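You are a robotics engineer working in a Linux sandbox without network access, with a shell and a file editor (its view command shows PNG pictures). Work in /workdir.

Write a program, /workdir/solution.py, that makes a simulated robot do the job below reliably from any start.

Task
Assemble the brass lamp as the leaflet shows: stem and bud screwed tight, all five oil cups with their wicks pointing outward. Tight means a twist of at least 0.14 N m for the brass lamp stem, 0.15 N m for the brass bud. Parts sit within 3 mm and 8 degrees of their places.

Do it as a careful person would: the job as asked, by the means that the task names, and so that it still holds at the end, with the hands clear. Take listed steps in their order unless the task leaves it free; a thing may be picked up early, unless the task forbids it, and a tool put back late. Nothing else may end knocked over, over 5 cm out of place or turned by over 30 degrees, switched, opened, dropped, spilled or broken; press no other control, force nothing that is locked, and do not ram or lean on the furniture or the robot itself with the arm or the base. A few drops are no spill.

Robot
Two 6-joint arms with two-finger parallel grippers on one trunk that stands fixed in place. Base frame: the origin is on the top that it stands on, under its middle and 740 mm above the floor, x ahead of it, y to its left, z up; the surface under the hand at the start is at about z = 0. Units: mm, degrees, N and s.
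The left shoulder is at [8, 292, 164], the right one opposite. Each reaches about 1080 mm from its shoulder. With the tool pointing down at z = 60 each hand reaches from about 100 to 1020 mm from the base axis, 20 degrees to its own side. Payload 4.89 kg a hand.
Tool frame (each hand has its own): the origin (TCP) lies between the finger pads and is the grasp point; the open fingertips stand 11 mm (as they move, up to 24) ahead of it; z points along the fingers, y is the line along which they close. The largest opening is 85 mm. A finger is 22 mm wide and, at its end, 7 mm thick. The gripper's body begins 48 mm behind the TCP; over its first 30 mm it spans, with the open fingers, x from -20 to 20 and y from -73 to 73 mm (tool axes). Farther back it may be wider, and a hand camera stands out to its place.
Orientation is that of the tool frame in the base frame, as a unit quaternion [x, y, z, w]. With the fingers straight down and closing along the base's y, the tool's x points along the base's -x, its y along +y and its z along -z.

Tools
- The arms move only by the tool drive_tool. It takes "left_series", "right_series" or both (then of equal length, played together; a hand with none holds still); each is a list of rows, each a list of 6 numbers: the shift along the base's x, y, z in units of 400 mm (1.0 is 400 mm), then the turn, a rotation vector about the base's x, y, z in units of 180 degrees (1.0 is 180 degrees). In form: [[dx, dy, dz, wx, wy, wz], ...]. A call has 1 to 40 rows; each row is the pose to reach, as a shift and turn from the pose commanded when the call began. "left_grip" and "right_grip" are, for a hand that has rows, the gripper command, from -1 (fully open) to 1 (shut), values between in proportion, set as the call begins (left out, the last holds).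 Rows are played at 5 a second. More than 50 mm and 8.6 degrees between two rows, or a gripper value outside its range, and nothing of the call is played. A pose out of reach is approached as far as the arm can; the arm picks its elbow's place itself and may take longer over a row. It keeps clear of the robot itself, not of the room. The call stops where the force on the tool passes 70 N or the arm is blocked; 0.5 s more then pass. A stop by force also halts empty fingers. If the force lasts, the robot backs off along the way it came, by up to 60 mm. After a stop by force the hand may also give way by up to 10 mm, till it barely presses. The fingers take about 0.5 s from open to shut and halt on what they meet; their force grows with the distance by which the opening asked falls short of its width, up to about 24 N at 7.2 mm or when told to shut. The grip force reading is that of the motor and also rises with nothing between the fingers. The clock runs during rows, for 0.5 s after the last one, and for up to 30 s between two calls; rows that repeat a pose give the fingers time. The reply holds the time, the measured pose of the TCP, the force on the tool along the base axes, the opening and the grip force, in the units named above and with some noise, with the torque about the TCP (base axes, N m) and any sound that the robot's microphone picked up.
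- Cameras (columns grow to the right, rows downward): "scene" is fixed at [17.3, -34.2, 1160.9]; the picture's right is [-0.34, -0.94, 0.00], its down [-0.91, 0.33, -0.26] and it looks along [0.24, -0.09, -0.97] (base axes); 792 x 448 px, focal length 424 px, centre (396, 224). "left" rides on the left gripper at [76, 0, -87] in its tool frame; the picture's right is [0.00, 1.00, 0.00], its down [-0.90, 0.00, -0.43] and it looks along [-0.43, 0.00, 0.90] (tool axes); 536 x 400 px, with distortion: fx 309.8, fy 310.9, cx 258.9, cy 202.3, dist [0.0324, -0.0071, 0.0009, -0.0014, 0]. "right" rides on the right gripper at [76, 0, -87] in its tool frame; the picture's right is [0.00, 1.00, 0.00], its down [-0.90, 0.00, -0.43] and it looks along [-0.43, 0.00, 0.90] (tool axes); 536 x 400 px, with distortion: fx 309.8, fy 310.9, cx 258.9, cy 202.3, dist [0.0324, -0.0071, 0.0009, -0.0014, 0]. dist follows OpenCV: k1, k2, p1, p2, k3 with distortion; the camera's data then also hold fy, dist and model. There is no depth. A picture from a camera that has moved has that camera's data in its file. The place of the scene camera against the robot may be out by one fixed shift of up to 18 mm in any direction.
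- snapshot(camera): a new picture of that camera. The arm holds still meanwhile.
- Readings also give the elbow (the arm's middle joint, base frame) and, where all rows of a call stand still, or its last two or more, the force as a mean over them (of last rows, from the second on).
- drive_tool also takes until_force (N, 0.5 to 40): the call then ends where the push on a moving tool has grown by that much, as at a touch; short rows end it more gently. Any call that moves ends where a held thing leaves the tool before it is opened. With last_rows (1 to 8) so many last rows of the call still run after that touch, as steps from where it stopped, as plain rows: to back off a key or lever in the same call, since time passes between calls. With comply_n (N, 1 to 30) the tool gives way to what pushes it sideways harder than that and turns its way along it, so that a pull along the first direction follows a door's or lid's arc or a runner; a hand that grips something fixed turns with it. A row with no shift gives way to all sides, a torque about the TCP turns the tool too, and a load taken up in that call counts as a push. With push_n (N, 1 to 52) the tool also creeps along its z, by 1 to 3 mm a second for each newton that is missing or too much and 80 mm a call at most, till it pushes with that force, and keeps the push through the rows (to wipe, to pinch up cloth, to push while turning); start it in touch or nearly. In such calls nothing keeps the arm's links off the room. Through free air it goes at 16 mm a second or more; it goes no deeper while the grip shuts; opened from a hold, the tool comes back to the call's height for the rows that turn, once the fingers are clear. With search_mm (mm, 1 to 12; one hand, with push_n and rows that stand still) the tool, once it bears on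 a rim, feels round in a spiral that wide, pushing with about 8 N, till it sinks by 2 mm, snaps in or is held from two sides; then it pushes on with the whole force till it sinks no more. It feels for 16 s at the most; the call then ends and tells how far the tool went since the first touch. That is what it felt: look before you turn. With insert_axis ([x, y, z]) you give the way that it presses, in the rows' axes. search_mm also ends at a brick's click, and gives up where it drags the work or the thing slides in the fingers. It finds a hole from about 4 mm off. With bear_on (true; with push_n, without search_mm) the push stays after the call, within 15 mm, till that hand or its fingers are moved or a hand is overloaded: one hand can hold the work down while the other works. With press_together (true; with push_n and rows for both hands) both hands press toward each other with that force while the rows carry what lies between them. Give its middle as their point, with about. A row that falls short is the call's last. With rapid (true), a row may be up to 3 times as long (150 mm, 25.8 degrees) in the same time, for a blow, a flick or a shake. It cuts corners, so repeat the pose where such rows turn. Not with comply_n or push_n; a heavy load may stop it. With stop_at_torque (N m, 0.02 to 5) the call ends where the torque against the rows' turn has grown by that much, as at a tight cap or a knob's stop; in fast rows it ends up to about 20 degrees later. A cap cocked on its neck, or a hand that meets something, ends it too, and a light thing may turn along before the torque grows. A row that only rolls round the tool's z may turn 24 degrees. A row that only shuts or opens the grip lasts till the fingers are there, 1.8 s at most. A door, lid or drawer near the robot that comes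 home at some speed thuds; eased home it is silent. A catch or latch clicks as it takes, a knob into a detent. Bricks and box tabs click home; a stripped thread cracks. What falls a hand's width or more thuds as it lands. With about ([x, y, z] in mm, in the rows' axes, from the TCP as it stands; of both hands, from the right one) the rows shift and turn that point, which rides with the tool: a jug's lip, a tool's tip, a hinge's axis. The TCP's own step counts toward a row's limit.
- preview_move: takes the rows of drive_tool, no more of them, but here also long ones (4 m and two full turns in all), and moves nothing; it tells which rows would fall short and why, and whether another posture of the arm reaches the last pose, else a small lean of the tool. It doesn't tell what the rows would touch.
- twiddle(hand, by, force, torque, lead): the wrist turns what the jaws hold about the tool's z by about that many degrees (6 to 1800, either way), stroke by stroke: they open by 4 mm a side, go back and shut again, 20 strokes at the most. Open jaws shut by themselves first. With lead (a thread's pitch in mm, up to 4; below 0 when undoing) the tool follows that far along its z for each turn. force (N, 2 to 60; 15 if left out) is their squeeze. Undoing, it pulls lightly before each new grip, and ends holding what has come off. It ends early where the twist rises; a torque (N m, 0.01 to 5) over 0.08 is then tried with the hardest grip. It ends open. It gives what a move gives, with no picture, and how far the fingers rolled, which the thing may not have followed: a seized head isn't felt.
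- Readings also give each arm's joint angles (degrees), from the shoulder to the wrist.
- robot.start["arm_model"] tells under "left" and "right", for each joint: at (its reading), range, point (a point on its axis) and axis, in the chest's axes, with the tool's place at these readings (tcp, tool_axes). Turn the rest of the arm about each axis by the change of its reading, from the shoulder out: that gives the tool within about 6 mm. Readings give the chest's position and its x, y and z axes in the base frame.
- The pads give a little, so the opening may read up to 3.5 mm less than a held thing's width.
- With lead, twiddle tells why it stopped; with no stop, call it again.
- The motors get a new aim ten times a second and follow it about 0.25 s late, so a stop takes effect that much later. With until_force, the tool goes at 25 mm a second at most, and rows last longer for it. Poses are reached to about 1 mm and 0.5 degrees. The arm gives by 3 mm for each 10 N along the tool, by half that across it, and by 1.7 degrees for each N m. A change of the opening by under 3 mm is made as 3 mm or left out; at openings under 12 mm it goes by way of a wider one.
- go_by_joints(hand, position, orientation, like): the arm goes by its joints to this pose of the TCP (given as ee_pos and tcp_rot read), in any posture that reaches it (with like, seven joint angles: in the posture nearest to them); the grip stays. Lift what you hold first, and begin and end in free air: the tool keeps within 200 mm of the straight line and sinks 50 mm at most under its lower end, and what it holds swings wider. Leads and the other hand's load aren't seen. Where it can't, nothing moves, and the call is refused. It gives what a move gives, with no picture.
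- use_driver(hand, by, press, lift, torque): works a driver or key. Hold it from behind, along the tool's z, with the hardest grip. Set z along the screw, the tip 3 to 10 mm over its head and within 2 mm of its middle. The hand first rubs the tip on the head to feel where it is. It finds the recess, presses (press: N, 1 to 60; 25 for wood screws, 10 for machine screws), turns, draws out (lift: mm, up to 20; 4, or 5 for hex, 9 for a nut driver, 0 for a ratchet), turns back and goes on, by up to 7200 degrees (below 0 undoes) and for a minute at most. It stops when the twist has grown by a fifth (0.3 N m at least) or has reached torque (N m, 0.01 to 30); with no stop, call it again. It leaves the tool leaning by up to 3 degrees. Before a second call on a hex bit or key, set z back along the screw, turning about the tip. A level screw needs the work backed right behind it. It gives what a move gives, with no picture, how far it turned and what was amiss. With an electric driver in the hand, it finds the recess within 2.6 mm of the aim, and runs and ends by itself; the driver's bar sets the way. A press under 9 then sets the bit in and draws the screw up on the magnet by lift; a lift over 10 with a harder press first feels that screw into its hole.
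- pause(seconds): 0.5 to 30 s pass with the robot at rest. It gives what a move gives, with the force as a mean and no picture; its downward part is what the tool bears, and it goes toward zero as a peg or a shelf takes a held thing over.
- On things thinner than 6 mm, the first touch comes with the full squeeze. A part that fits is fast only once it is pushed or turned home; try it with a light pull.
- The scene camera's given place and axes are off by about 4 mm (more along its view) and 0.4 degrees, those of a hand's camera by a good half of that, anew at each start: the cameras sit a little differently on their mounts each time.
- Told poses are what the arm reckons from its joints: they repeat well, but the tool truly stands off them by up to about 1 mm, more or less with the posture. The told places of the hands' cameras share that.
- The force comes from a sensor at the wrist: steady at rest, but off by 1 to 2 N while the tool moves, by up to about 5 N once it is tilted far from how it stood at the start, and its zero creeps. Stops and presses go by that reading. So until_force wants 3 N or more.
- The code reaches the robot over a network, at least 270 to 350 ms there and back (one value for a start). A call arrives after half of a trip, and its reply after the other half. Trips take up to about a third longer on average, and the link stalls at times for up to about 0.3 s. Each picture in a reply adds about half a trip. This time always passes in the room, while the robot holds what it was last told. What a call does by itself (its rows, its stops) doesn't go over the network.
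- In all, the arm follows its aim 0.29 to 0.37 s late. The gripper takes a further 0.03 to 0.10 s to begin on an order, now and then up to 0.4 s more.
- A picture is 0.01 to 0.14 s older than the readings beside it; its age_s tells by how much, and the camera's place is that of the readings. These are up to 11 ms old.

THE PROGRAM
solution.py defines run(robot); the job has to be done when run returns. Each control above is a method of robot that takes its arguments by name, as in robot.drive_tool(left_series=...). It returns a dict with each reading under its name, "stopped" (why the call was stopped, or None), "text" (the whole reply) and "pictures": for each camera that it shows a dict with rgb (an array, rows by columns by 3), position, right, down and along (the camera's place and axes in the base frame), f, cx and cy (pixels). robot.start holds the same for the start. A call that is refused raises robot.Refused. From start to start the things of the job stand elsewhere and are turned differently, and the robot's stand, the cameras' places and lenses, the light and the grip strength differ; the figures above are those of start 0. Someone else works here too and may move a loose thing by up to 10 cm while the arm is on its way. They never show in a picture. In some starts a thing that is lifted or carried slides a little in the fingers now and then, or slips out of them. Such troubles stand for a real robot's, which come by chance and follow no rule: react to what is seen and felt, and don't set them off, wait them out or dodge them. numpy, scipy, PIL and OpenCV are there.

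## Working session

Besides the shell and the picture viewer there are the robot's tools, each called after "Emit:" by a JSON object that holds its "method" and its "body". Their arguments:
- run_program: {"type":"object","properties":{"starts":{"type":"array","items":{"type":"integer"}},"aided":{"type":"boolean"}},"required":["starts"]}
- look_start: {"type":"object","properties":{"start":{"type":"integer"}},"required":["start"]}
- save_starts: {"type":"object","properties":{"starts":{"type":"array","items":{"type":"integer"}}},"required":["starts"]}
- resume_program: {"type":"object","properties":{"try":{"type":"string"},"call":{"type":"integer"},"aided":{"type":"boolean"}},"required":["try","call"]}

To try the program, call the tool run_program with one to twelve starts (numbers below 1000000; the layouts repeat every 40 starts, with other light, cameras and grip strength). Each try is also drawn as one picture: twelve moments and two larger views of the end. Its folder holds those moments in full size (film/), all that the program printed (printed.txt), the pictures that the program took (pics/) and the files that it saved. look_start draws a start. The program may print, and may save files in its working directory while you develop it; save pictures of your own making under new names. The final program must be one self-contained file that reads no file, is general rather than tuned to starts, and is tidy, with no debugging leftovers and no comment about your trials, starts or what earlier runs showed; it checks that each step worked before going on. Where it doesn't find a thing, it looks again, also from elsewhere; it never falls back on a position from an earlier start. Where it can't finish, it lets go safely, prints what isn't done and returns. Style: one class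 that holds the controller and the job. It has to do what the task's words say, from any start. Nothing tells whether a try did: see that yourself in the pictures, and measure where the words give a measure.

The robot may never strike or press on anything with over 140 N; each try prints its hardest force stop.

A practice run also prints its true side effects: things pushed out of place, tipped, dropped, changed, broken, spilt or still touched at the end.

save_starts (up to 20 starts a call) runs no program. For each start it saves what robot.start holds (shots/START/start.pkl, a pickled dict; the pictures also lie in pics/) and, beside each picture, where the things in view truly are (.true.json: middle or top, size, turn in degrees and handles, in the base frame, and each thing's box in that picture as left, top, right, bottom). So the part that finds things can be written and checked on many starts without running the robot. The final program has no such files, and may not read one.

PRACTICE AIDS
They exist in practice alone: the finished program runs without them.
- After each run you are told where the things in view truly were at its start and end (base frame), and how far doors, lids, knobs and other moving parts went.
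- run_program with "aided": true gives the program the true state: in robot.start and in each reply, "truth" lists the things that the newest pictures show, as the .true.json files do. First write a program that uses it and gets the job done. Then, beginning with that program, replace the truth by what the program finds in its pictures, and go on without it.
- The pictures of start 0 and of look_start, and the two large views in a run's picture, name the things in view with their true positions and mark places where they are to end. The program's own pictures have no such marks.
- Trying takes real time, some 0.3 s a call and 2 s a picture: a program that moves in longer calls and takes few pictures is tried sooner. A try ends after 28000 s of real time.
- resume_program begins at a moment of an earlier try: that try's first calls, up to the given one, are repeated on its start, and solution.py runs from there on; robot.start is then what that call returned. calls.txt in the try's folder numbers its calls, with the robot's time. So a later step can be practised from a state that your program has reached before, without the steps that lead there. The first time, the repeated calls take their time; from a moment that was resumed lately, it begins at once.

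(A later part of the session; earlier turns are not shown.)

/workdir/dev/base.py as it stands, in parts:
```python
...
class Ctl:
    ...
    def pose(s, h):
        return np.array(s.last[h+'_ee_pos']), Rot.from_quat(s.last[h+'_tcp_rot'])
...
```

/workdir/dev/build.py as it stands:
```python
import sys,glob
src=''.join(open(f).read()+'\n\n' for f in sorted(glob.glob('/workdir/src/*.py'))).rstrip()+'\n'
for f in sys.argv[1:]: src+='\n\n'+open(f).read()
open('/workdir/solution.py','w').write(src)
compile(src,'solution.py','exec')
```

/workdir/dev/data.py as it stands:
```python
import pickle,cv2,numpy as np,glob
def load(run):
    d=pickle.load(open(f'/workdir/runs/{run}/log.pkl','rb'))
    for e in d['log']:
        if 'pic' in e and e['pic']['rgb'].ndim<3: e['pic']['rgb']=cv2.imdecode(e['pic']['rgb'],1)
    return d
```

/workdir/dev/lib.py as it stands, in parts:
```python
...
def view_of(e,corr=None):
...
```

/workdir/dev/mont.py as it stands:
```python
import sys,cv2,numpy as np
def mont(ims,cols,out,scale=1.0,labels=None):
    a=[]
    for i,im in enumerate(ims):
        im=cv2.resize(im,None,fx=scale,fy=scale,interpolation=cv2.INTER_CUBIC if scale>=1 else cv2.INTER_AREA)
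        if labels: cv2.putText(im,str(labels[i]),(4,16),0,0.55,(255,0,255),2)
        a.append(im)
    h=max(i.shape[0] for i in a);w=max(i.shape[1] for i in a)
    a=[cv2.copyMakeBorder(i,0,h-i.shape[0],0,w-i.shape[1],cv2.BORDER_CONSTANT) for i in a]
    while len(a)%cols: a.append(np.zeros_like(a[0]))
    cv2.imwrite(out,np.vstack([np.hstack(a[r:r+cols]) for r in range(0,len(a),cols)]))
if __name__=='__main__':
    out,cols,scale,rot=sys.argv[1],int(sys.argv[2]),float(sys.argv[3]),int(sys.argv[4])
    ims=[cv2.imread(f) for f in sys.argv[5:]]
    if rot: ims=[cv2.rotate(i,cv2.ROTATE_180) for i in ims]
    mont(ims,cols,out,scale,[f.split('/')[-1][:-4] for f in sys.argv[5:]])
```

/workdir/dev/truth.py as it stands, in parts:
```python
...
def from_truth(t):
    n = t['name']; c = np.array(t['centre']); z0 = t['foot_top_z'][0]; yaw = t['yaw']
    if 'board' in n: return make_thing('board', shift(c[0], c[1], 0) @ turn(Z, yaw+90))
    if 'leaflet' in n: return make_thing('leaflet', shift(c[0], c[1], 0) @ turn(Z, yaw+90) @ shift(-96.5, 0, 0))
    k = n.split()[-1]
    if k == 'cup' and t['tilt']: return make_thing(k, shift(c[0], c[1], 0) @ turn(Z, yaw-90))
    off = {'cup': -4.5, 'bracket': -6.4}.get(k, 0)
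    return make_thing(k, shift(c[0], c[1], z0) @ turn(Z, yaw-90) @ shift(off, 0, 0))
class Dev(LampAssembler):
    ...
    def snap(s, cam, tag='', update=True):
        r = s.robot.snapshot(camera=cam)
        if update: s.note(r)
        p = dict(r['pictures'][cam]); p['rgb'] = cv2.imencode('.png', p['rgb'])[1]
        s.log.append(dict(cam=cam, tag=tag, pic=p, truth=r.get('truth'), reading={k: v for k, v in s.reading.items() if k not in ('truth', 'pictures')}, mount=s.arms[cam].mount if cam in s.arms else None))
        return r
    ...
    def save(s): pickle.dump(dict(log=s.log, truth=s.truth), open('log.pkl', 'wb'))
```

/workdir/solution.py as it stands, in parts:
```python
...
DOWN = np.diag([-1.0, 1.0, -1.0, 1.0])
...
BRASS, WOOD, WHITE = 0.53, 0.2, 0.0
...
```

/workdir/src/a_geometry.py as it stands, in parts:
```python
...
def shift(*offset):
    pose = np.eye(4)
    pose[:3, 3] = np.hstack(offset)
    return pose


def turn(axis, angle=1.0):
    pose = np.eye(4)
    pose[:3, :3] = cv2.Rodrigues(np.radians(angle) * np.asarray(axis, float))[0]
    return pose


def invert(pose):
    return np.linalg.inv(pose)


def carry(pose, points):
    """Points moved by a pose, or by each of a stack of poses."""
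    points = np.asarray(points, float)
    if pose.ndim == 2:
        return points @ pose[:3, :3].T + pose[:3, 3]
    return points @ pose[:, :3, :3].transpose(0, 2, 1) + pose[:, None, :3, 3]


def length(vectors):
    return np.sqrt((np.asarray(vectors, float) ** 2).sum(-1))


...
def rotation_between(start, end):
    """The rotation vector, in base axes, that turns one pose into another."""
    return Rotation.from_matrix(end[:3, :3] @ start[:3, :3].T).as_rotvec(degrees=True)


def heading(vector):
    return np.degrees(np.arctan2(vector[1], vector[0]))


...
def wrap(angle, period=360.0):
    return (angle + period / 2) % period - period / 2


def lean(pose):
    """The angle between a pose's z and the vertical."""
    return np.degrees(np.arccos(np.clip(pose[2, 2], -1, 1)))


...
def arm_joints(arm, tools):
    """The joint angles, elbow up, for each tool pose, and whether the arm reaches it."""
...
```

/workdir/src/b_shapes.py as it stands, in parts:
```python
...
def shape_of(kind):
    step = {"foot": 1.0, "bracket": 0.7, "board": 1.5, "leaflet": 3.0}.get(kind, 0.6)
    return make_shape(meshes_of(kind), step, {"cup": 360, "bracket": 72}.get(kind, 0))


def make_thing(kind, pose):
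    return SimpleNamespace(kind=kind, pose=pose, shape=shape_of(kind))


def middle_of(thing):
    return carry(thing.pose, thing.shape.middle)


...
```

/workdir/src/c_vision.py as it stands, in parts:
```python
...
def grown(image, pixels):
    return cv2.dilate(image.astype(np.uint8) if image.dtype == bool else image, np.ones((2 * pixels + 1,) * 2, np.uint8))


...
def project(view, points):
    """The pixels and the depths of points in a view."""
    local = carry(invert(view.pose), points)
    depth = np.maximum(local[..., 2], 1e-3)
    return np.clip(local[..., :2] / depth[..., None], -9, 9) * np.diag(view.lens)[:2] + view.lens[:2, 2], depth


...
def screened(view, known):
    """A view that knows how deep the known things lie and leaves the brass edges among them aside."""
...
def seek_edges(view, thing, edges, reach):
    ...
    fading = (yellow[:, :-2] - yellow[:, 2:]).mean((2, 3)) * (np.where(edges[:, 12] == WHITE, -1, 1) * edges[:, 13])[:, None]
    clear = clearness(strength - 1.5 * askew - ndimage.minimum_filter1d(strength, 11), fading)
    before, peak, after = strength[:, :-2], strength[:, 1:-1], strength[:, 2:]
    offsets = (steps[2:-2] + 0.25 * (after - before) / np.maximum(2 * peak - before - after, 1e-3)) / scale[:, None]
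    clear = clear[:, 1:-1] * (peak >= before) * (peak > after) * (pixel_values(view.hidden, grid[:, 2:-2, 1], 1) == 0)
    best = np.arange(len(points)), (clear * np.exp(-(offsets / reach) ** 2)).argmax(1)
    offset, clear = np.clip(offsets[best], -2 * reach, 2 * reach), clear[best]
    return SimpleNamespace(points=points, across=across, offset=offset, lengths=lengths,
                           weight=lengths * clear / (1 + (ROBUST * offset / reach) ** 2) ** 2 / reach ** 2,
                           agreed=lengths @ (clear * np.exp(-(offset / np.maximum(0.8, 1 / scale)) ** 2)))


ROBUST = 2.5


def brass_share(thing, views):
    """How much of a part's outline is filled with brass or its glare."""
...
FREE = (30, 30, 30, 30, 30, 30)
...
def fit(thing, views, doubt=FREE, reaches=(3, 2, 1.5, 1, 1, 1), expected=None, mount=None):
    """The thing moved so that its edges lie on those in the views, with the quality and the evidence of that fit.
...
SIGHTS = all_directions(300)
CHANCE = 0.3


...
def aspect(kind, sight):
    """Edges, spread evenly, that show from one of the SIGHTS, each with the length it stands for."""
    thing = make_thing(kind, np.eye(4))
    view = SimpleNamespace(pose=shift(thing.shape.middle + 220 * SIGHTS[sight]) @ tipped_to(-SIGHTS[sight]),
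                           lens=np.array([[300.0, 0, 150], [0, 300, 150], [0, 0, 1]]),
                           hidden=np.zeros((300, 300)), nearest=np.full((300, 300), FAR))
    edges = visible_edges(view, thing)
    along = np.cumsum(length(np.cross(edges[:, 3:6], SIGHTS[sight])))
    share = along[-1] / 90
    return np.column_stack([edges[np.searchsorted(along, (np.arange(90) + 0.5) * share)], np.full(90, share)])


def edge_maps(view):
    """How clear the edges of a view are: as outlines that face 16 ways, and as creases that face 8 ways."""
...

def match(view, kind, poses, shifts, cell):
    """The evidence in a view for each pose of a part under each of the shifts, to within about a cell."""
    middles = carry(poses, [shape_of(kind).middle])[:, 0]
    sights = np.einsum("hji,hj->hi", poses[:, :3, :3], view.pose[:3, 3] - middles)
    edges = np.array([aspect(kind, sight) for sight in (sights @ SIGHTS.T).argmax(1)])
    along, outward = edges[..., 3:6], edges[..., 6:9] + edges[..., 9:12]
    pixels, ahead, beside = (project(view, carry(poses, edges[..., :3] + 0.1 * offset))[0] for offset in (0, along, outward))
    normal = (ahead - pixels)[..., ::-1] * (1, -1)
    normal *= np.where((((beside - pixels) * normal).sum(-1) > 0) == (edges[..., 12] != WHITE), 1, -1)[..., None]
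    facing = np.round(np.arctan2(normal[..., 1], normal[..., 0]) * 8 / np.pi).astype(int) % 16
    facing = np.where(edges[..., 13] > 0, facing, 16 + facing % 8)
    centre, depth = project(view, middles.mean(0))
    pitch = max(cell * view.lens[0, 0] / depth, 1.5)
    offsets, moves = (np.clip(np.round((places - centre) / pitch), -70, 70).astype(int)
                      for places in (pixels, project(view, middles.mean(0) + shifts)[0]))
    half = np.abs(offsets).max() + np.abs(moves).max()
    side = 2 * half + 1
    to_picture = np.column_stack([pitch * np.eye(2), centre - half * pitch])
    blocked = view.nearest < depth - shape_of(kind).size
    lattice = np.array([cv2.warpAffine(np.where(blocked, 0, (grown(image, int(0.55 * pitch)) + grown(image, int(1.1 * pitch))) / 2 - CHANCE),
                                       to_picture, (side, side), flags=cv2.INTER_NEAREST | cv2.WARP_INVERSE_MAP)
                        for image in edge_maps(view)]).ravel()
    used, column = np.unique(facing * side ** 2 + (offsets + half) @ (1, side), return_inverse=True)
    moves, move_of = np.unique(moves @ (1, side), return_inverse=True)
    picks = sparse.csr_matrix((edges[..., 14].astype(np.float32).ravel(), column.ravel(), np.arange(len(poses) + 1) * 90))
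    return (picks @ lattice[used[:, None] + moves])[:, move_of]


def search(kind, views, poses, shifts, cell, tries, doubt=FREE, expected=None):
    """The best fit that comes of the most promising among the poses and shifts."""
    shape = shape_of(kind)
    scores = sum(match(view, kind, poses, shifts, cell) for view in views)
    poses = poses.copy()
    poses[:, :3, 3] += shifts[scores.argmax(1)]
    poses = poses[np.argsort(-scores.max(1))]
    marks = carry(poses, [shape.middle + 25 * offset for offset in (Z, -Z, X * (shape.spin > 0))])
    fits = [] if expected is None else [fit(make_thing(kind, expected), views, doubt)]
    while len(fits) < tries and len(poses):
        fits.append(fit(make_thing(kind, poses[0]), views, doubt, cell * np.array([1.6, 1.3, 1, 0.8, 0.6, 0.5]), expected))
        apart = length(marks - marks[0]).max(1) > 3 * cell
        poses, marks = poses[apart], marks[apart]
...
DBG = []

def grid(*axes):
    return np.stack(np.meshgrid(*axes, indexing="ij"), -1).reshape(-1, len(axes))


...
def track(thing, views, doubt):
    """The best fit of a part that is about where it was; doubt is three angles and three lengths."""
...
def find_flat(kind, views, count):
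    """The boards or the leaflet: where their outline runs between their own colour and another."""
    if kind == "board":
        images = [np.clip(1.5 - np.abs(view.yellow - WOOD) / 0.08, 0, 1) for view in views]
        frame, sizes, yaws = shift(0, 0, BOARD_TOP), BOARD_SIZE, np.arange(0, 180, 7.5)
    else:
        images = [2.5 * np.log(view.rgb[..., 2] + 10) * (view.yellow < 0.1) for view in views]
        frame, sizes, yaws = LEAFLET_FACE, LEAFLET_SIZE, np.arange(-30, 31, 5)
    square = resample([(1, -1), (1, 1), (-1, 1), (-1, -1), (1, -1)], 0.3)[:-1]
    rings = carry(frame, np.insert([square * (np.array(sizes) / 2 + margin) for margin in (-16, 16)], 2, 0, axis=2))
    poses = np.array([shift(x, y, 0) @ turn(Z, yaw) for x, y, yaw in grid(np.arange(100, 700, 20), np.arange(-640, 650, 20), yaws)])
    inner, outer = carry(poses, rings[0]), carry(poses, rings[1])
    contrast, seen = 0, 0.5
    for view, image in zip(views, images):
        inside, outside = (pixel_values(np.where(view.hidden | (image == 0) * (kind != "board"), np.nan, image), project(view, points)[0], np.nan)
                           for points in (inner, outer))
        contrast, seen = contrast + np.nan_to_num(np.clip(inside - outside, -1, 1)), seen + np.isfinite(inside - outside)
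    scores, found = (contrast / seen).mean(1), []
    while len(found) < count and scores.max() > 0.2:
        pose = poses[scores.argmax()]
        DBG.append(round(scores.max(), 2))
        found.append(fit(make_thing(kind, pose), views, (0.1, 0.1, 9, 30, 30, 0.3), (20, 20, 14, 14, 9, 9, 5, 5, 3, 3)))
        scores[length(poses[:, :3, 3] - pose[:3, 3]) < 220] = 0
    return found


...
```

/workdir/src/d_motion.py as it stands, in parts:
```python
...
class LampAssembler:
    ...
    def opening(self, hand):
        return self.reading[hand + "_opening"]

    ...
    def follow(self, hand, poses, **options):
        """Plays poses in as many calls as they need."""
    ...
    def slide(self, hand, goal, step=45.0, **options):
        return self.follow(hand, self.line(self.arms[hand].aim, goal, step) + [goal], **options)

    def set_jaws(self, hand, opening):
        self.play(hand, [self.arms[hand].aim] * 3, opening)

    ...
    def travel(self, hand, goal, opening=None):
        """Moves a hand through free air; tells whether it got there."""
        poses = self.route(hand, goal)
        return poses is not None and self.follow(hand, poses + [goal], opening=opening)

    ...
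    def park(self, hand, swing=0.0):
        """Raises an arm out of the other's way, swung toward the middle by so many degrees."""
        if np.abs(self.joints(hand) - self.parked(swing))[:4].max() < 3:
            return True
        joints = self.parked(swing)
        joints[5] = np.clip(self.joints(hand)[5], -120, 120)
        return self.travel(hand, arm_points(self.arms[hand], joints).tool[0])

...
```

Emit:
{"method": "resume_program", "body": {"try": "runs/013_start28", "call": 30, "aided": true}}

```text
start 28: the program ran to its end; ended at 232 s after 40 calls; force stops 0; side effects: samai stem is still touched; picture: runs/015_start28/film.png
truly, at the start (base frame, mm): brass lamp foot middle [324.0, -155.0, 24.0], turned -111.0 degrees; five-armed brass bracket middle [364.0, 160.0, 33.0], turned -90.0 degrees; brass oil cup middle [32.0, -189.0, 15.0], turned 156.0 degrees; brass oil cup middle [161.0, -518.0, 9.0], turned -79.0 degrees; brass oil cup middle [326.0, -395.0, 24.0], turned -90.0 degrees; brass oil cup middle [554.0, -423.0, 15.0], turned 15.0 degrees; brass oil cup middle [307.0, -560.0, 14.0], turned 131.0 degrees; brass lamp stem middle [240.0, 91.0, 80.0], turned -90.0 degrees; brass bud middle [240.0, 201.0, 42.0], turned -90.0 degrees; brass lamp leaflet middle [598.0, -136.0, 133.0], turned -89.0 degrees; stem board middle [325.0, 160.0, 16.0], turned -90.0 degrees; oil cup board middle [330.0, -415.0, 10.0], turned -90.0 degrees
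truly, at the end (base frame, mm): brass lamp foot middle [325.0, -155.0, 24.0], turned -113.0 degrees; five-armed brass bracket middle [364.0, 160.0, 33.0], turned -90.0 degrees; brass oil cup middle [32.0, -189.0, 15.0], turned 156.0 degrees; brass oil cup middle [326.0, -395.0, 24.0], turned -90.0 degrees; brass oil cup middle [554.0, -423.0, 15.0], turned 15.0 degrees; brass lamp stem middle [325.0, -155.0, 96.0], turned -92.0 degrees; brass bud middle [240.0, 201.0, 42.0], turned -90.0 degrees; brass lamp leaflet middle [598.0, -136.0, 133.0], turned -89.0 degrees; oil cup board middle [330.0, -415.0, 10.0], turned -90.0 degrees; stem board middle [325.0, 160.0, 16.0], turned -90.0 degrees
2 /workdir/runs/015_start28 MemTotal:        4080364 kB
 1 2
grip yaw 132.0 [('moment', [-0.11, -0.06, 0.01])]
[('foot', -113.0, [0.0, 47.0]), ('stem', -87.0, [36.0, 157.0])]
undo -0.5 yaw 132.1 [('moment', [-0.07, -0.1, -0.17])]
undo -1.0 yaw 132.4 [('moment', [-0.07, -0.08, -0.15])]
undo -1.5 yaw 133.2 [('moment', [-0.03, -0.07, -0.1])]
undo -2.0 yaw 133.5 [('moment', [0.0, -0.02, -0.13])]
undo -3.0 yaw 134.5 [('moment', [-0.05, -0.04, -0.12])]
undo -4.0 yaw 135.6 [('moment', [-0.03, -0.06, -0.09])]
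undo -6.0 yaw 137.3 [('moment', [-0.05, -0.04, -0.17])]
undo -10.0 yaw 141.2 [('moment', [-0.09, -0.07, -0.17])]
[('foot', -113.0, [0.0, 47.0]), ('stem', -84.0, [36.0, 157.0])]
tighten 0.0 yaw 132.5 [('moment', [0.0, -0.04, 0.29])]
tighten 4.0 yaw 128.5 [('moment', [-0.01, -0.03, 0.41])]
tighten 8.0 yaw 124.5 [('moment', [-0.04, -0.03, 0.33])]
tighten 12.0 yaw 120.4 [('moment', [-0.05, -0.04, 0.29])]
tighten 16.0 yaw 116.5 [('moment', [0.04, 0.05, 0.29])]
tighten 20.0 yaw 112.2 [('moment', [-0.06, -0.06, 0.22])]
tighten 24.0 yaw 108.2 [('moment', [-0.09, 0.0, 0.2])]
[('foot', -113.0, [0.0, 47.0]), ('stem', -92.0, [36.0, 157.0])]
time: 231.4
left_ee_pos: [324.5, -154.5, 123.6]
left_tcp_rot: [0.716, 0.698, -0.002, 0.001]
left_contact_force: [-0.2, 0.2, 0.5]
left_moment: [0.0, -0.02, 0.33]
left_opening: 30.0
left_finger_force: 20.8
left_joint angles: [52.9, 24.0, 0.0, 94.6, 118.7, 89.7, -38.6]
left_elbow: [157.9, 278.0, 551.9]
right_ee_pos: [409.8, -285.8, 612.3]
right_tcp_rot: [-0.26, 0.966, -0.001, 0.0]
right_contact_force: [0.5, 0.4, -0.3]
right_moment: [-0.04, 0.08, 0.01]
right_opening: 85.2
right_finger_force: 0.1
right_joint angles: [0.1, -5.0, 0.0, 52.1, 47.1, 90.1, -30.0]
right_elbow: [23.1, -412.9, 587.1]
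left joints allow a turn about the tool's z of: [130.0, -210.0]
chest position: [0.2, 0.0, 163.9]
chest axes: [[1.0, 0.0, 0.0], [0.0, 1.0, 0.0], [0.0, 0.0, 1.0]]
[('foot', -113.0, [0.0, 47.0]), ('stem', -92.0, [36.0, 157.0])]
```

```bash
cd /workdir && cat > dev/x1.py <<'EOF'
def run(robot):
    c = Dev(robot); h = 'left'
    def truth():
        r = robot.snapshot(camera=h); print([(t['name'][-4:], t['yaw'], t['centre']) for t in r['truth'] if t['name'][-4:] in ('foot', 'stem')])
    m = np.array([robot.pause(seconds=s)[h+'_moment'] for s in (0.5,)*8]); print(m.mean(0), m.std(0))
    m = np.array([robot.pause(seconds=s)[h+'_moment'] for s in (2,)*5]); print(m.mean(0), m.std(0))
    for tq in (0.2, 0.26, 0.32, 0.5, 1.0):
        r = robot.twiddle(hand=h, by=180, force=20, torque=tq, lead=1.25)
        print(tq, r['stopped'], [l for l in r['text'].split('\n') if not l.startswith(('left_', 'right_', 'chest', 'left joints', 'stopped'))], r[h+'_ee_pos']); truth()
EOF
python3 dev/build.py dev/truth.py dev/x1.py
```

```text
(no output)
```

Emit:
{"method": "resume_program", "body": {"try": "runs/013_start28", "call": 30, "aided": true}}

```text
start 28: the program ran to its end; ended at 281 s after 26 calls; force stops 0; side effects: none; picture: runs/016_start28/film.png
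truly, at the start (base frame, mm): brass lamp foot middle [324.0, -155.0, 24.0], turned -111.0 degrees; five-armed brass bracket middle [364.0, 160.0, 33.0], turned -90.0 degrees; brass oil cup middle [32.0, -189.0, 15.0], turned 156.0 degrees; brass oil cup middle [161.0, -518.0, 9.0], turned -79.0 degrees; brass oil cup middle [326.0, -395.0, 24.0], turned -90.0 degrees; brass oil cup middle [554.0, -423.0, 15.0], turned 15.0 degrees; brass oil cup middle [307.0, -560.0, 14.0], turned 131.0 degrees; brass lamp stem middle [240.0, 91.0, 80.0], turned -90.0 degrees; brass bud middle [240.0, 201.0, 42.0], turned -90.0 degrees; brass lamp leaflet middle [598.0, -136.0, 133.0], turned -89.0 degrees; stem board middle [325.0, 160.0, 16.0], turned -90.0 degrees; oil cup board middle [330.0, -415.0, 10.0], turned -90.0 degrees
truly, at the end (base frame, mm): brass lamp foot middle [323.0, -153.0, 24.0], turned -141.0 degrees; five-armed brass bracket middle [364.0, 160.0, 33.0], turned -90.0 degrees; brass oil cup middle [32.0, -189.0, 15.0], turned 156.0 degrees; brass oil cup middle [326.0, -395.0, 24.0], turned -90.0 degrees; brass oil cup middle [554.0, -423.0, 15.0], turned 15.0 degrees; brass lamp stem middle [323.0, -153.0, 96.0], turned -121.0 degrees; brass bud middle [240.0, 201.0, 42.0], turned -90.0 degrees; brass lamp leaflet middle [598.0, -136.0, 133.0], turned -89.0 degrees; oil cup board middle [330.0, -415.0, 10.0], turned -90.0 degrees; stem board middle [325.0, 160.0, 16.0], turned -90.0 degrees
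[-0.10375 -0.07125  0.015  ] [0.01727534 0.0183286  0.005     ]
[-0.116 -0.074  0.016] [0.02416609 0.008      0.00489898]
0.2 the twist at the wrist rose to the torque asked for ['time: 214.4', 'fingers rolled: 0.0', 'strokes: 2'] [324.2, -154.0, 123.5]
[('foot', -113.0, [324.0, -155.0, 24.0]), ('stem', -92.0, [324.0, -155.0, 96.0])]
0.26 the twist at the wrist rose to the torque asked for ['time: 227.2', 'fingers rolled: 0.0', 'strokes: 2'] [324.0, -153.9, 123.6]
[('foot', -115.0, [324.0, -154.0, 24.0]), ('stem', -94.0, [324.0, -154.0, 96.0])]
0.32 the twist at the wrist rose to the torque asked for ['time: 239.8', 'fingers rolled: 0.0', 'strokes: 2'] [324.0, -153.8, 123.6]
[('foot', -116.0, [324.0, -154.0, 24.0]), ('stem', -95.0, [324.0, -154.0, 96.0])]
0.5 None ['time: 261.0', 'fingers rolled: 180.0', 'strokes: 3'] [323.9, -153.5, 124.1]
[('foot', -129.0, [323.0, -153.0, 24.0]), ('stem', -108.0, [323.0, -153.0, 96.0])]
1.0 None ['time: 280.8', 'fingers rolled: 180.0', 'strokes: 3'] [323.9, -153.5, 124.7]
[('foot', -141.0, [323.0, -153.0, 24.0]), ('stem', -121.0, [323.0, -153.0, 96.0])]
```

```bash
cd /workdir && cat > dev/x1.py <<'EOF'
def run(robot):
    c = Dev(robot); h = 'right'
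    c.park('left')
    def cup():
        r = c.snap(h, 'spout'); t = min((t for t in c.truth if t['name'].endswith('cup')), key=lambda t: length(np.subtract(t['centre'], (328, -293, 24))))
        return from_truth(t), t
    c.travel(h, shift(328, -293, 130) @ DOWN)
    for az in (90, 50, 35, 20, 0):
        th, t = cup()
        G = min((th.pose @ shift(0, 0, 34) @ turn(Z, az+90+k) @ DOWN for k in (0, 180)), key=lambda G: abs(arm_joints(c.arms[h], G)[0][0, 5]))
        if az == 0: G = shift(th.pose[:3, 0]*4.5) @ G
        c.travel(h, shift(0, 0, 50) @ G, 75); c.slide(h, G, 15)
        c.set_jaws(h, 0); c.reading = robot.pause(seconds=0.5); t2 = cup()[1]
        print(az, t['yaw'], t2['yaw'], t2['centre'], t2['tilt'], c.opening(h), c.reading[h+'_contact_force'])
        if az == 0:
            c.follow(h, [shift(0, 0, z) @ G for z in (2, 4, 7, 10, 14, 18, 24, 32, 45, 45, 45)]); r = c.snap(h, 'spout-lift', False); print(c.opening(h), [t for t in r['truth'] if t['name'].endswith('cup')][:3])
            c.slide(h, G, 3)
        c.set_jaws(h, 75); c.slide(h, shift(0, 0, 50) @ G, 15)
    c.save()
EOF
python3 dev/build.py dev/truth.py dev/x1.py
python3 - <<'EOF'
import pickle,numpy as np
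d=pickle.load(open('/workdir/dev/layouts.pkl','rb'))
n=0
for s,L in d.items():
    for t in L:
        if t['name'].endswith('cup') and (t['tilt'] or t['centre'][2] not in (15,24)): print(s,t['centre'],t['yaw'],t['tilt'],t['foot_top_z'],end=' | '); n+=1
print(n,sum(t['name'].endswith('cup') for L in d.values() for t in L))
EOF
```

```text
2 [297.0, -453.0, 9.0] -39.0 47 [-23.0, 40.0] | 4 [354.0, -351.0, 9.0] 49.0 47 [-23.0, 40.0] | 5 [158.0, -139.0, 9.0] -77.0 47 [-23.0, 40.0] | 5 [486.0, -288.0, 9.0] 127.0 47 [-21.0, 38.0] | 6 [466.0, -320.0, 10.0] -164.0 47 [-23.0, 43.0] | 7 [330.0, -173.0, 14.0] 52.0 47 [-19.0, 47.0] | 8 [330.0, -467.0, 9.0] -88.0 47 [-25.0, 43.0] | 8 [164.0, -332.0, 9.0] -167.0 47 [-23.0, 40.0] | 9 [262.0, -164.0, 9.0] -155.0 47 [-25.0, 43.0] | 10 [450.0, -219.0, 12.0] 61.0 47 [-16.0, 41.0] | 10 [485.0, -363.0, 15.0] -62.0 47 [-19.0, 49.0] | 11 [503.0, -326.0, 9.0] 91.0 47 [-23.0, 40.0] | 11 [295.0, -168.0, 9.0] 172.0 47 [-23.0, 40.0] | 12 [217.0, -501.0, 12.0] 122.0 47 [-16.0, 41.0] | 12 [341.0, -182.0, 12.0] -62.0 47 [-16.0, 41.0] | 13 [503.0, -424.0, 15.0] -99.0 47 [-16.0, 46.0] | 13 [399.0, -527.0, 9.0] -45.0 47 [-23.0, 40.0] | 15 [302.0, -177.0, 9.0] -104.0 47 [-24.0, 41.0] | 15 [400.0, -451.0, 9.0] -29.0 47 [-23.0, 40.0] | 16 [497.0, -363.0, 9.0] 35.0 47 [-21.0, 38.0] | 17 [162.0, -258.0, 9.0] -83.0 47 [-23.0, 40.0] | 17 [159.0, -355.0, 9.0] -114.0 47 [-23.0, 40.0] | 17 [321.0, -150.0, 9.0] -148.0 47 [-25.0, 43.0] | 18 [492.0, -293.0, 15.0] -78.0 47 [-16.0, 46.0] | 18 [389.0, -459.0, 9.0] -32.0 47 [-23.0, 40.0] | 20 [177.0, -363.0, 9.0] -8.0 47 [-25.0, 43.0] | 20 [371.0, -95.0, 15.0] -18.0 47 [-19.0, 49.0] | 21 [207.0, -215.0, 9.0] -162.0 47 [-23.0, 40.0] | 22 [181.0, -472.0, 14.0] 137.0 47 [-19.0, 47.0] | 23 [271.0, -337.0, 15.0] 161.0 47 [-16.0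, 46.0] | 23 [456.0, -305.0, 9.0] 77.0 47 [-23.0, 40.0] | 23 [392.0, -63.0, 12.0] -71.0 47 [-16.0, 41.0] | 24 [366.0, -224.0, 9.0] 160.0 47 [-23.0, 40.0] | 24 [500.0, -442.0, 9.0] 106.0 47 [-23.0, 40.0] | 25 [167.0, -257.0, 9.0] -157.0 47 [-23.0, 40.0] | 25 [489.0, -239.0, 9.0] 67.0 47 [-25.0, 43.0] | 26 [308.0, -168.0, 11.0] 106.0 47 [-18.0, 40.0] | 27 [424.0, -163.0, 9.0] -135.0 47 [-25.0, 43.0] | 28 [161.0, -518.0, 9.0] -79.0 47 [-23.0, 40.0] | 28 [307.0, -560.0, 14.0] 131.0 47 [-19.0, 47.0] | 29 [419.0, -404.0, 11.0] 123.0 47 [-18.0, 40.0] | 30 [169.0, -118.0, 12.0] 19.0 47 [-16.0, 41.0] | 30 [389.0, -62.0, 11.0] 102.0 47 [-18.0, 40.0] | 32 [357.0, -73.0, 9.0] 142.0 47 [-25.0, 43.0] | 32 [496.0, -246.0, 9.0] 43.0 47 [-21.0, 39.0] | 33 [493.0, -291.0, 14.0] -136.0 47 [-19.0, 47.0] | 35 [494.0, -385.0, 14.0] -137.0 47 [-19.0, 47.0] | 36 [503.0, -388.0, 11.0] 173.0 47 [-18.0, 40.0] | 36 [377.0, -289.0, 9.0] -85.0 47 [-25.0, 43.0] | 37 [407.0, -75.0, 9.0] 101.0 47 [-23.0, 40.0] | 37 [491.0, -252.0, 15.0] -60.0 47 [-19.0, 49.0] | 38 [162.0, -290.0, 14.0] 52.0 47 [-19.0, 47.0] | 39 [488.0, -457.0, 9.0] 0.0 47 [-25.0, 43.0] | 39 [490.0, -367.0, 9.0] 27.0 47 [-23.0, 40.0] | 54 184
```

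Emit:
{"method": "run_program", "body": {"starts": [9], "aided": true}}

```text
start 9: the program ran to its end; ended at 78 s after 45 calls; force stops 0; side effects: none; picture: runs/017_start9/film.png
truly, at the start (base frame, mm): brass lamp foot middle [293.0, -15.0, 24.0], turned -82.0 degrees; five-armed brass bracket middle [369.0, 220.0, 33.0], turned -86.0 degrees; brass oil cup middle [262.0, -164.0, 9.0], turned -155.0 degrees; brass oil cup middle [127.0, -107.0, 15.0], turned -173.0 degrees; brass oil cup middle [324.0, -293.0, 24.0], turned -87.0 degrees; brass oil cup middle [454.0, 38.0, 15.0], turned -16.0 degrees; brass oil cup middle [443.0, -117.0, 15.0], turned 59.0 degrees; brass lamp stem middle [250.0, 142.0, 80.0], turned -86.0 degrees; brass bud middle [243.0, 252.0, 42.0], turned -86.0 degrees; brass lamp leaflet middle [604.0, 7.0, 133.0], turned -90.0 degrees; stem board middle [330.0, 218.0, 16.0], turned -86.0 degrees; oil cup board middle [330.0, -313.0, 10.0], turned -87.0 degrees
truly, at the end (base frame, mm): brass lamp foot middle [293.0, -15.0, 24.0], turned -82.0 degrees; five-armed brass bracket middle [369.0, 220.0, 33.0], turned -86.0 degrees; brass oil cup middle [262.0, -164.0, 9.0], turned -155.0 degrees; brass oil cup middle [127.0, -107.0, 15.0], turned -173.0 degrees; brass oil cup middle [323.0, -290.0, 24.0], turned -110.0 degrees; brass oil cup middle [454.0, 38.0, 15.0], turned -16.0 degrees; brass oil cup middle [443.0, -117.0, 15.0], turned 59.0 degrees; brass lamp stem middle [250.0, 142.0, 80.0], turned -86.0 degrees; brass bud middle [243.0, 252.0, 42.0], turned -86.0 degrees; oil cup board middle [329.0, -313.0, 10.0], turned -87.0 degrees; brass lamp leaflet middle [604.0, 7.0, 133.0], turned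 -90.0 degrees
90 -87.0 -87.0 [324.0, -294.0, 24.0] 0 41.6 [-1.2, -0.5, 0.7]
50 -87.0 -87.0 [323.0, -294.0, 24.0] 1 41.3 [-0.4, 1.0, 0.9]
35 -88.0 -92.0 [323.0, -293.0, 24.0] 2 41.6 [-0.5, 0.5, 1.1]
20 -92.0 -110.0 [323.0, -290.0, 24.0] 1 41.3 [-1.5, 0.0, 3.7]
0 -110.0 -110.0 [323.0, -290.0, 24.0] 1 50.5 [-1.2, 0.4, 0.6]
50.5 [{'name': 'brass oil cup', 'centre': [262.0, -164.0, 9.0], 'size': [42.0, 51.0, 29.0], 'yaw': -155.0, 'tilt': 47, 'foot_top_z': [-25.0, 43.0]}, {'name': 'brass oil cup', 'centre': [127.0, -107.0, 15.0], 'size': [42.0, 51.0, 29.0], 'yaw': -173.0, 'tilt': 0, 'foot_top_z': [0.0, 29.0]}, {'name': 'brass oil cup', 'centre': [322.0, -290.0, 68.0], 'size': [42.0, 51.0, 29.0], 'yaw': -110.0, 'tilt': 1, 'foot_top_z': [53.0, 83.0]}]
```

```bash
cd /workdir
python3 - <<'EOF'
import re
p='/workdir/src/c_vision.py'; s=open(p).read()
s=s.replace("weight=lengths * clear / (1 + (ROBUST * offset / reach) ** 2) ** 2 / reach ** 2,","weight=lengths * clear / (1 + (2.5 * offset / reach) ** 2) ** 2 / reach ** 2,").replace("ROBUST = 2.5\n\n\n","")
a=s.index("def match("); b=s.index("def grid(")
s=s[:a]+'''def match(view, kind, poses, shifts, cell):
    """The evidence in a view for each pose of a part under each move in the picture, and the move of each shift."""
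    middles = carry(poses, [shape_of(kind).middle])[:, 0]
    sights = np.einsum("hji,hj->hi", poses[:, :3, :3], view.pose[:3, 3] - middles)
    centre, depth = project(view, middles.mean(0))
    pitch = max(cell * view.lens[0, 0] / depth, 1.5)

    def in_cells(pixels):
        return np.clip(np.round((pixels - centre) / pitch), -70, 70).astype(int)

    moves = in_cells(project(view, middles.mean(0) + shifts)[0])
    low, span = moves.min(0), np.ptp(moves, axis=0) + 1
    side = 140 + span.max()
    entries, weights = [], []
    for first in range(0, len(poses), 500):
        edges = np.array([aspect(kind, sight) for sight in (sights[first:first + 500] @ SIGHTS.T).argmax(1)])
        pixels, ahead, beside = (project(view, carry(poses[first:first + 500], edges[..., :3] + 0.1 * offset))[0]
                                 for offset in (0, edges[..., 3:6], edges[..., 6:9] + edges[..., 9:12]))
        normal = (ahead - pixels)[..., ::-1] * (1, -1)
        normal *= np.where((((beside - pixels) * normal).sum(-1) > 0) == (edges[..., 12] != WHITE), 1, -1)[..., None]
        facing = np.round(np.arctan2(normal[..., 1], normal[..., 0]) * 8 / np.pi).astype(int) % 16
        facing = np.where(edges[..., 13] > 0, facing, 16 + facing % 8)
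        entries.append(facing * side ** 2 + (in_cells(pixels) + 70) @ (1, side))
        weights.append(edges[..., 14].astype(np.float32))
    used, column = np.unique(np.vstack(entries), return_inverse=True)
    picks = sparse.csc_matrix((np.vstack(weights).ravel(), (np.arange(column.size) // SAMPLES, column.ravel())))
    to_picture = np.column_stack([pitch * np.eye(2), centre + (low - 70) * pitch])
    unblocked = view.nearest > depth - shape_of(kind).size
    lattice = [cv2.warpAffine(unblocked * ((grown(image, int(0.55 * pitch)) + grown(image, int(1.1 * pitch))) / 2 - CHANCE),
                              to_picture, (side, side), flags=cv2.INTER_NEAREST | cv2.WARP_INVERSE_MAP)
               for image in edge_maps(view)]
    windows = np.lib.stride_tricks.sliding_window_view(np.array(lattice), span[::-1], (1, 2))
    scores = 0
    for first in range(0, len(used), 3000):
        patches = windows[np.unravel_index(used[first:first + 3000], (len(lattice), side, side))]
        scores += picks[:, first:first + 3000] @ patches.reshape(len(patches), -1)
    return scores, (moves - low) @ (1, span[0])


def search(kind, views, poses, shifts, cell, tries, doubt=FREE, expected=None):
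    """The best fit that comes of the most promising among the poses and shifts."""
    shape = shape_of(kind)
    matches = [match(view, kind, poses, shifts, cell) for view in views]
    poses, best = poses.copy(), np.zeros(len(poses))
    for rows in np.array_split(np.arange(len(poses)), len(poses) // 200 + 1):
        scores = sum(table[rows][:, moves] for table, moves in matches)
        poses[rows, :3, 3] += shifts[scores.argmax(1)]
        best[rows] = scores.max(1)
    poses = poses[np.argsort(-best)]
    marks = carry(poses, [shape.middle + 25 * offset for offset in (Z, -Z, X * (shape.spin > 0))])
    fits = [] if expected is None else [fit(make_thing(kind, expected), views, doubt)]
    while len(fits) < tries and len(poses):
        fits.append(fit(make_thing(kind, poses[0]), views, doubt, cell * np.array([1.6, 1.3, 1, 0.8, 0.6, 0.5]), expected))
        apart = length(marks - marks[0]).max(1) > 3 * cell
        poses, marks = poses[apart], marks[apart]
    fits.sort(key=lambda thing: -thing.evidence)
    return max([fit(thing, views, doubt, expected=expected) for thing in fits[:3]] + fits[:1], key=lambda thing: thing.evidence)


'''+s[b:]
s=s.replace("        DBG.append(round(scores.max(), 2))\n","")
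s=s.replace("CHANCE = 0.3\n","SAMPLES, CHANCE = 90, 0.3\n")
s=s.replace('''    share = along[-1] / 90
    return np.column_stack([edges[np.searchsorted(along, (np.arange(90) + 0.5) * share)], np.full(90, share)])''','''    share = along[-1] / SAMPLES
    return np.column_stack([edges[np.searchsorted(along, (np.arange(SAMPLES) + 0.5) * share)], np.full(SAMPLES, share)])''')
open(p,'w').write(s)
EOF
cat > /tmp/t6.py <<'EOF'
import os; os.environ['OMP_NUM_THREADS']=os.environ['OPENBLAS_NUM_THREADS']='1'
exec(open('/workdir/dev/lib.py').read())
import resource
C=pickle.load(open('/workdir/dev/cams.pkl','rb')); print(list(C))
H={'stem':85,'bracket':37,'bud':32,'cup':37}
for run,key in (('013_start9','start9'),('013_start28','start28')):
    L=load(run)['log']; kind=None
    for i,e in enumerate(L):
        if e['tag'].startswith('held-'): kind=e['tag'][5:]
        if not (e['tag'].startswith('held-') or e['tag'] in('hover','above','in')): continue
        v=view_of(e,C.get((key,e['cam'])))
        T=[from_truth(t) for t in e['truth'] if 'foot_top_z' in t and 'brass' in t['name']]
        me=min((t for t in T if t.kind==kind),key=lambda t:length(middle_of(t)-v.tool[:3,3]),default=None)
        if me is None: continue
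        others=[t for t in T if t is not me and t.pose[2,3]+t.shape.middle[2]>14]
        s=screened(v,others); s.pose=invert(v.tool)@s.pose
        best=min((invert(shift(0,0,H[kind])@turn(Z,a)@DOWN) for a in range(0,360,2 if kind=='bracket' else 180)),key=lambda p:length(rotation_between(v.tool@p,me.pose)))
        t0=time.time(); f=track(make_thing(kind,best),[s],(2,8,6,4,0.6,5))
        W=v.tool@f.pose
        print(run[4:],i,e['tag'],'in hand d',np.round(f.pose[:3,3]-best[:3,3],1),'rot',np.round(rotation_between(best,f.pose),1),'| vs truth',np.round(W[:3,3]-me.pose[:3,3],1),'yaw %.1f lean %.1f q %.2f e %.0f %.1fs'%(wrap(heading(W[:3,0])-heading(me.pose[:3,0]),f.shape.spin or 1e-3),lean(W),f.quality,f.evidence,time.time()-t0),flush=True)
print(resource.getrusage(0).ru_maxrss/1e3)
EOF
python3 /tmp/t6.py
```

```text
[('start2', 'left'), ('start2', 'right'), ('start8', 'left'), ('start8', 'right'), ('start17', 'left'), ('start17', 'right'), ('start10', 'left'), ('start9', 'left'), ('start9', 'right'), ('start28', 'left'), ('start28', 'right')]
start9 6 held-stem in hand d [4.2 0.1 1.9] rot [ 0.2  0.2 -0.2] | vs truth [-4.4  1.4 -2.1] yaw -0.0 lean 0.3 q 0.50 e 156 0.8s
start9 7 hover in hand d [4.3 0.  1.8] rot [ 0.3  0.1 -0.1] | vs truth [-4.6  1.8 -1.1] yaw -0.0 lean 0.3 q 0.47 e 102 0.7s
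start9 8 above in hand d [ 4.4 -0.1  1.5] rot [ 0.3  0.1 -0.2] | vs truth [-4.8  1.8 -1.6] yaw 0.0 lean 0.4 q 0.46 e 104 0.6s
start9 13 held-bracket in hand d [4.5 0.1 1.8] rot [0.6 0.3 0. ] | vs truth [-4.5  1.1 -1.6] yaw 0.1 lean 0.6 q 0.54 e 332 1.0s
start9 14 hover in hand d [ 1.2  0.1 -3.2] rot [ 0.2 -0.6 12.1] | vs truth [ 1.7  2.7 94.6] yaw -12.0 lean 0.7 q 0.05 e -63 0.8s
start9 15 above in hand d [-0.3 -0.5 10.3] rot [  0.4 -13.9   5.8] | vs truth [ 2.8  1.7 51.3] yaw -5.1 lean 14.0 q 0.08 e -57 0.8s
start9 20 held-bud in hand d [2.8 0.3 2.6] rot [-0.2 -0.7  0. ] | vs truth [-3.6  1.6 -2.7] yaw -0.0 lean 0.5 q 0.49 e 48 0.4s
start9 21 hover in hand d [2.8 0.3 1.9] rot [-0.3 -0.4  0. ] | vs truth [-3.8  1.9 -2.8] yaw -0.0 lean 0.5 q 0.52 e 25 0.4s
start9 22 above in hand d [2.5 0.3 2.6] rot [-0.3 -0.   0.2] | vs truth [-2.9  1.7 -2.8] yaw -0.0 lean 0.5 q 0.40 e 26 0.4s
start9 27 held-cup in hand d [ 1.1  0.6 -0.3] rot [-0.9  1.1  0.6] | vs truth [ 0.5 -6.3 80.6] yaw -0.6 lean 1.2 q 0.53 e 127 0.6s
start9 28 hover in hand d [0.5 0.4 0.2] rot [-0.5  0.6  0. ] | vs truth [ -5.1  -0.1 177.4] yaw 0.1 lean 0.6 q 0.52 e 112 0.5s
start9 29 above in hand d [ 0.8  0.4 -0. ] rot [-0.4  0.8  0.2] | vs truth [ -5.2   0.3 147.6] yaw -0.1 lean 0.7 q 0.50 e 98 0.5s
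start9 30 in in hand d [ 0.8  0.4 -0. ] rot [-0.5  0.9  0.2] | vs truth [ -4.9  -0.1 130.6] yaw -0.1 lean 1.2 q 0.52 e 105 0.5s
start9 34 held-cup in hand d [ 1.3  0.1 -0.6] rot [ 0.2  1.1 -0.2] | vs truth [-1.   0.3  1.4] yaw -0.0 lean 0.9 q 0.44 e 98 0.6s
start9 35 hover in hand d [0.4 0.1 0.1] rot [ 0.1  0.5 -0.2] | vs truth [ 0.  -0.2  0.1] yaw -0.1 lean 0.2 q 0.39 e 42 0.5s
start9 36 above in hand d [ 0.6  0.2 -0.1] rot [ 0.1  0.5 -0.4] | vs truth [ 0.2 -0.   0.4] yaw 0.0 lean 0.2 q 0.41 e 52 0.5s
start9 37 in in hand d [ 0.6  0.1 -0.1] rot [ 0.3  0.6 -0.4] | vs truth [ 0.1 -0.3  0.5] yaw 0.1 lean 0.3 q 0.36 e 48 0.5s
start9 41 held-cup in hand d [-1.1 -0.4  6.5] rot [ 1.4 -4.1 -4.6] | vs truth [ 0.9  4.  73.4] yaw -0.2 lean 4.1 q 0.50 e 129 0.5s
start9 42 hover in hand d [-0.4 -0.2  6. ] rot [ 0.9 -3.2 -4.9] | vs truth [-42.6 -65.6  41. ] yaw -66.7 lean 2.8 q 0.39 e 42 0.4s
start9 43 above in hand d [-0.5 -0.2  6.1] rot [ 1.  -2.9 -7.6] | vs truth [-43.2 -65.2  12.5] yaw -64.0 lean 3.0 q 0.42 e 52 0.4s
start9 44 in in hand d [-0.1  0.1  6.1] rot [-0.1 -1.3 -7.5] | vs truth [-42.5 -66.6  12.3] yaw -64.7 lean 1.4 q 0.38 e 44 0.5s
start9 48 held-cup in hand d [ 1.1 -0.2 -0.7] rot [ 0.9  0.6 -1.1] | vs truth [-4.3  2.4 80.6] yaw 0.8 lean 1.2 q 0.47 e 105 0.5s
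start9 49 hover in hand d [ 1.2 -0.1 -0.8] rot [0.8 0.5 0. ] | vs truth [-50.8  60.1  47.2] yaw 71.6 lean 1.1 q 0.54 e 129 0.5s
start9 50 above in hand d [ 1.2 -0.1 -0.8] rot [ 0.8  0.6 -0.3] | vs truth [-50.2  60.3  17.8] yaw 71.9 lean 1.1 q 0.52 e 112 0.5s
start9 51 in in hand d [ 1.2 -0.1 -0.9] rot [ 0.7  0.4 -0.2] | vs truth [-49.9  61.    1.1] yaw 71.9 lean 0.8 q 0.52 e 111 0.5s
start28 6 held-stem in hand d [ 0.6 -0.8 -0.3] rot [ 0.3  0.  -0.2] | vs truth [ 1.  -0.1  0. ] yaw -0.0 lean 0.3 q 0.51 e 159 0.6s
start28 7 hover in hand d [ 0.7 -0.8 -0.4] rot [ 0.3 -0.  -0.2] | vs truth [ 0.7 -0.1  0.4] yaw 0.0 lean 0.3 q 0.48 e 123 0.6s
start28 8 above in hand d [ 0.7 -0.8 -0.4] rot [ 0.3  0.  -0.2] | vs truth [0.8 0.2 0.2] yaw -0.0 lean 0.2 q 0.44 e 99 0.6s
start28 13 held-bracket in hand d [ 0.1 -0.5  0.4] rot [ 0.2  0.2 -0. ] | vs truth [ 0.3 -0.4  0.6] yaw 0.1 lean 0.4 q 0.52 e 308 0.8s
start28 14 hover in hand d [ 0.  -0.5  0.5] rot [ 0.2  0.1 -0. ] | vs truth [ 0.4  0.5 -0. ] yaw -0.1 lean 0.4 q 0.52 e 291 0.8s
start28 15 above in hand d [ 0.  -0.5  0.5] rot [ 0.2  0.2 -0.1] | vs truth [0.5 0.2 1.1] yaw -0.1 lean 0.3 q 0.50 e 268 0.8s
start28 20 held-bud in hand d [-0.1 -0.5 -0.5] rot [ 0.4 -0.4 -0.1] | vs truth [ 1.  -0.3  0.6] yaw 0.0 lean 0.7 q 0.47 e 46 0.4s
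start28 21 hover in hand d [ 0.2 -0.5 -1.2] rot [ 0.6 -1.4  0.2] | vs truth [1.4 0.3 1.5] yaw 0.0 lean 1.7 q 0.50 e 41 0.4s
start28 22 above in hand d [-1.  -0.3  0.4] rot [ 0.6 -2.5  0.3] | vs truth [ 1.6 -1.1  0.4] yaw -0.0 lean 2.7 q 0.37 e 18 0.4s
start28 27 held-cup in hand d [ 1.2 -0.4 -0.5] rot [ 0.3  0.4 -0. ] | vs truth [-0.5 -0.3  0.7] yaw 0.3 lean 0.7 q 0.42 e 95 0.5s
start28 28 hover in hand d [ 0.9 -0.3 -0.2] rot [-0.   0.1 -0.1] | vs truth [  4.    2.4 177.3] yaw 0.0 lean 0.4 q 0.35 e 31 0.4s
start28 29 above in hand d [ 1.  -0.1  1.8] rot [-0.4  1.7 -0.3] | vs truth [  3.6   2.3 145.2] yaw 0.2 lean 1.7 q 0.35 e 43 0.5s
start28 30 in in hand d [ 0.5 -0.2  0.1] rot [-0.2 -0.1  0.1] | vs truth [  3.9   3.4 130. ] yaw -0.2 lean 0.2 q 0.36 e 41 0.5s
start28 34 held-cup in hand d [ 0.9 -0.3  0.2] rot [-0.1  0.6 -0.4] | vs truth [-1.9  5.  80.2] yaw 0.8 lean 0.8 q 0.43 e 94 0.5s
start28 35 hover in hand d [ 0.5 -0.2  0.5] rot [-0.3  0.2 -0.6] | vs truth [-0.4 -0.5  0.2] yaw 0.9 lean 0.5 q 0.43 e 94 0.5s
start28 36 above in hand d [ 0.4 -0.2  0.5] rot [-0.3 -0.   0.3] | vs truth [120.5  41.9  16.9] yaw -36.0 lean 0.6 q 0.21 e 16 0.5s
start28 37 in in hand d [ 0.5 -0.2  0.4] rot [-0.4  0.  -0.1] | vs truth [121.   42.1   0.5] yaw -35.7 lean 0.5 q 0.21 e 17 0.5s
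396.62
```

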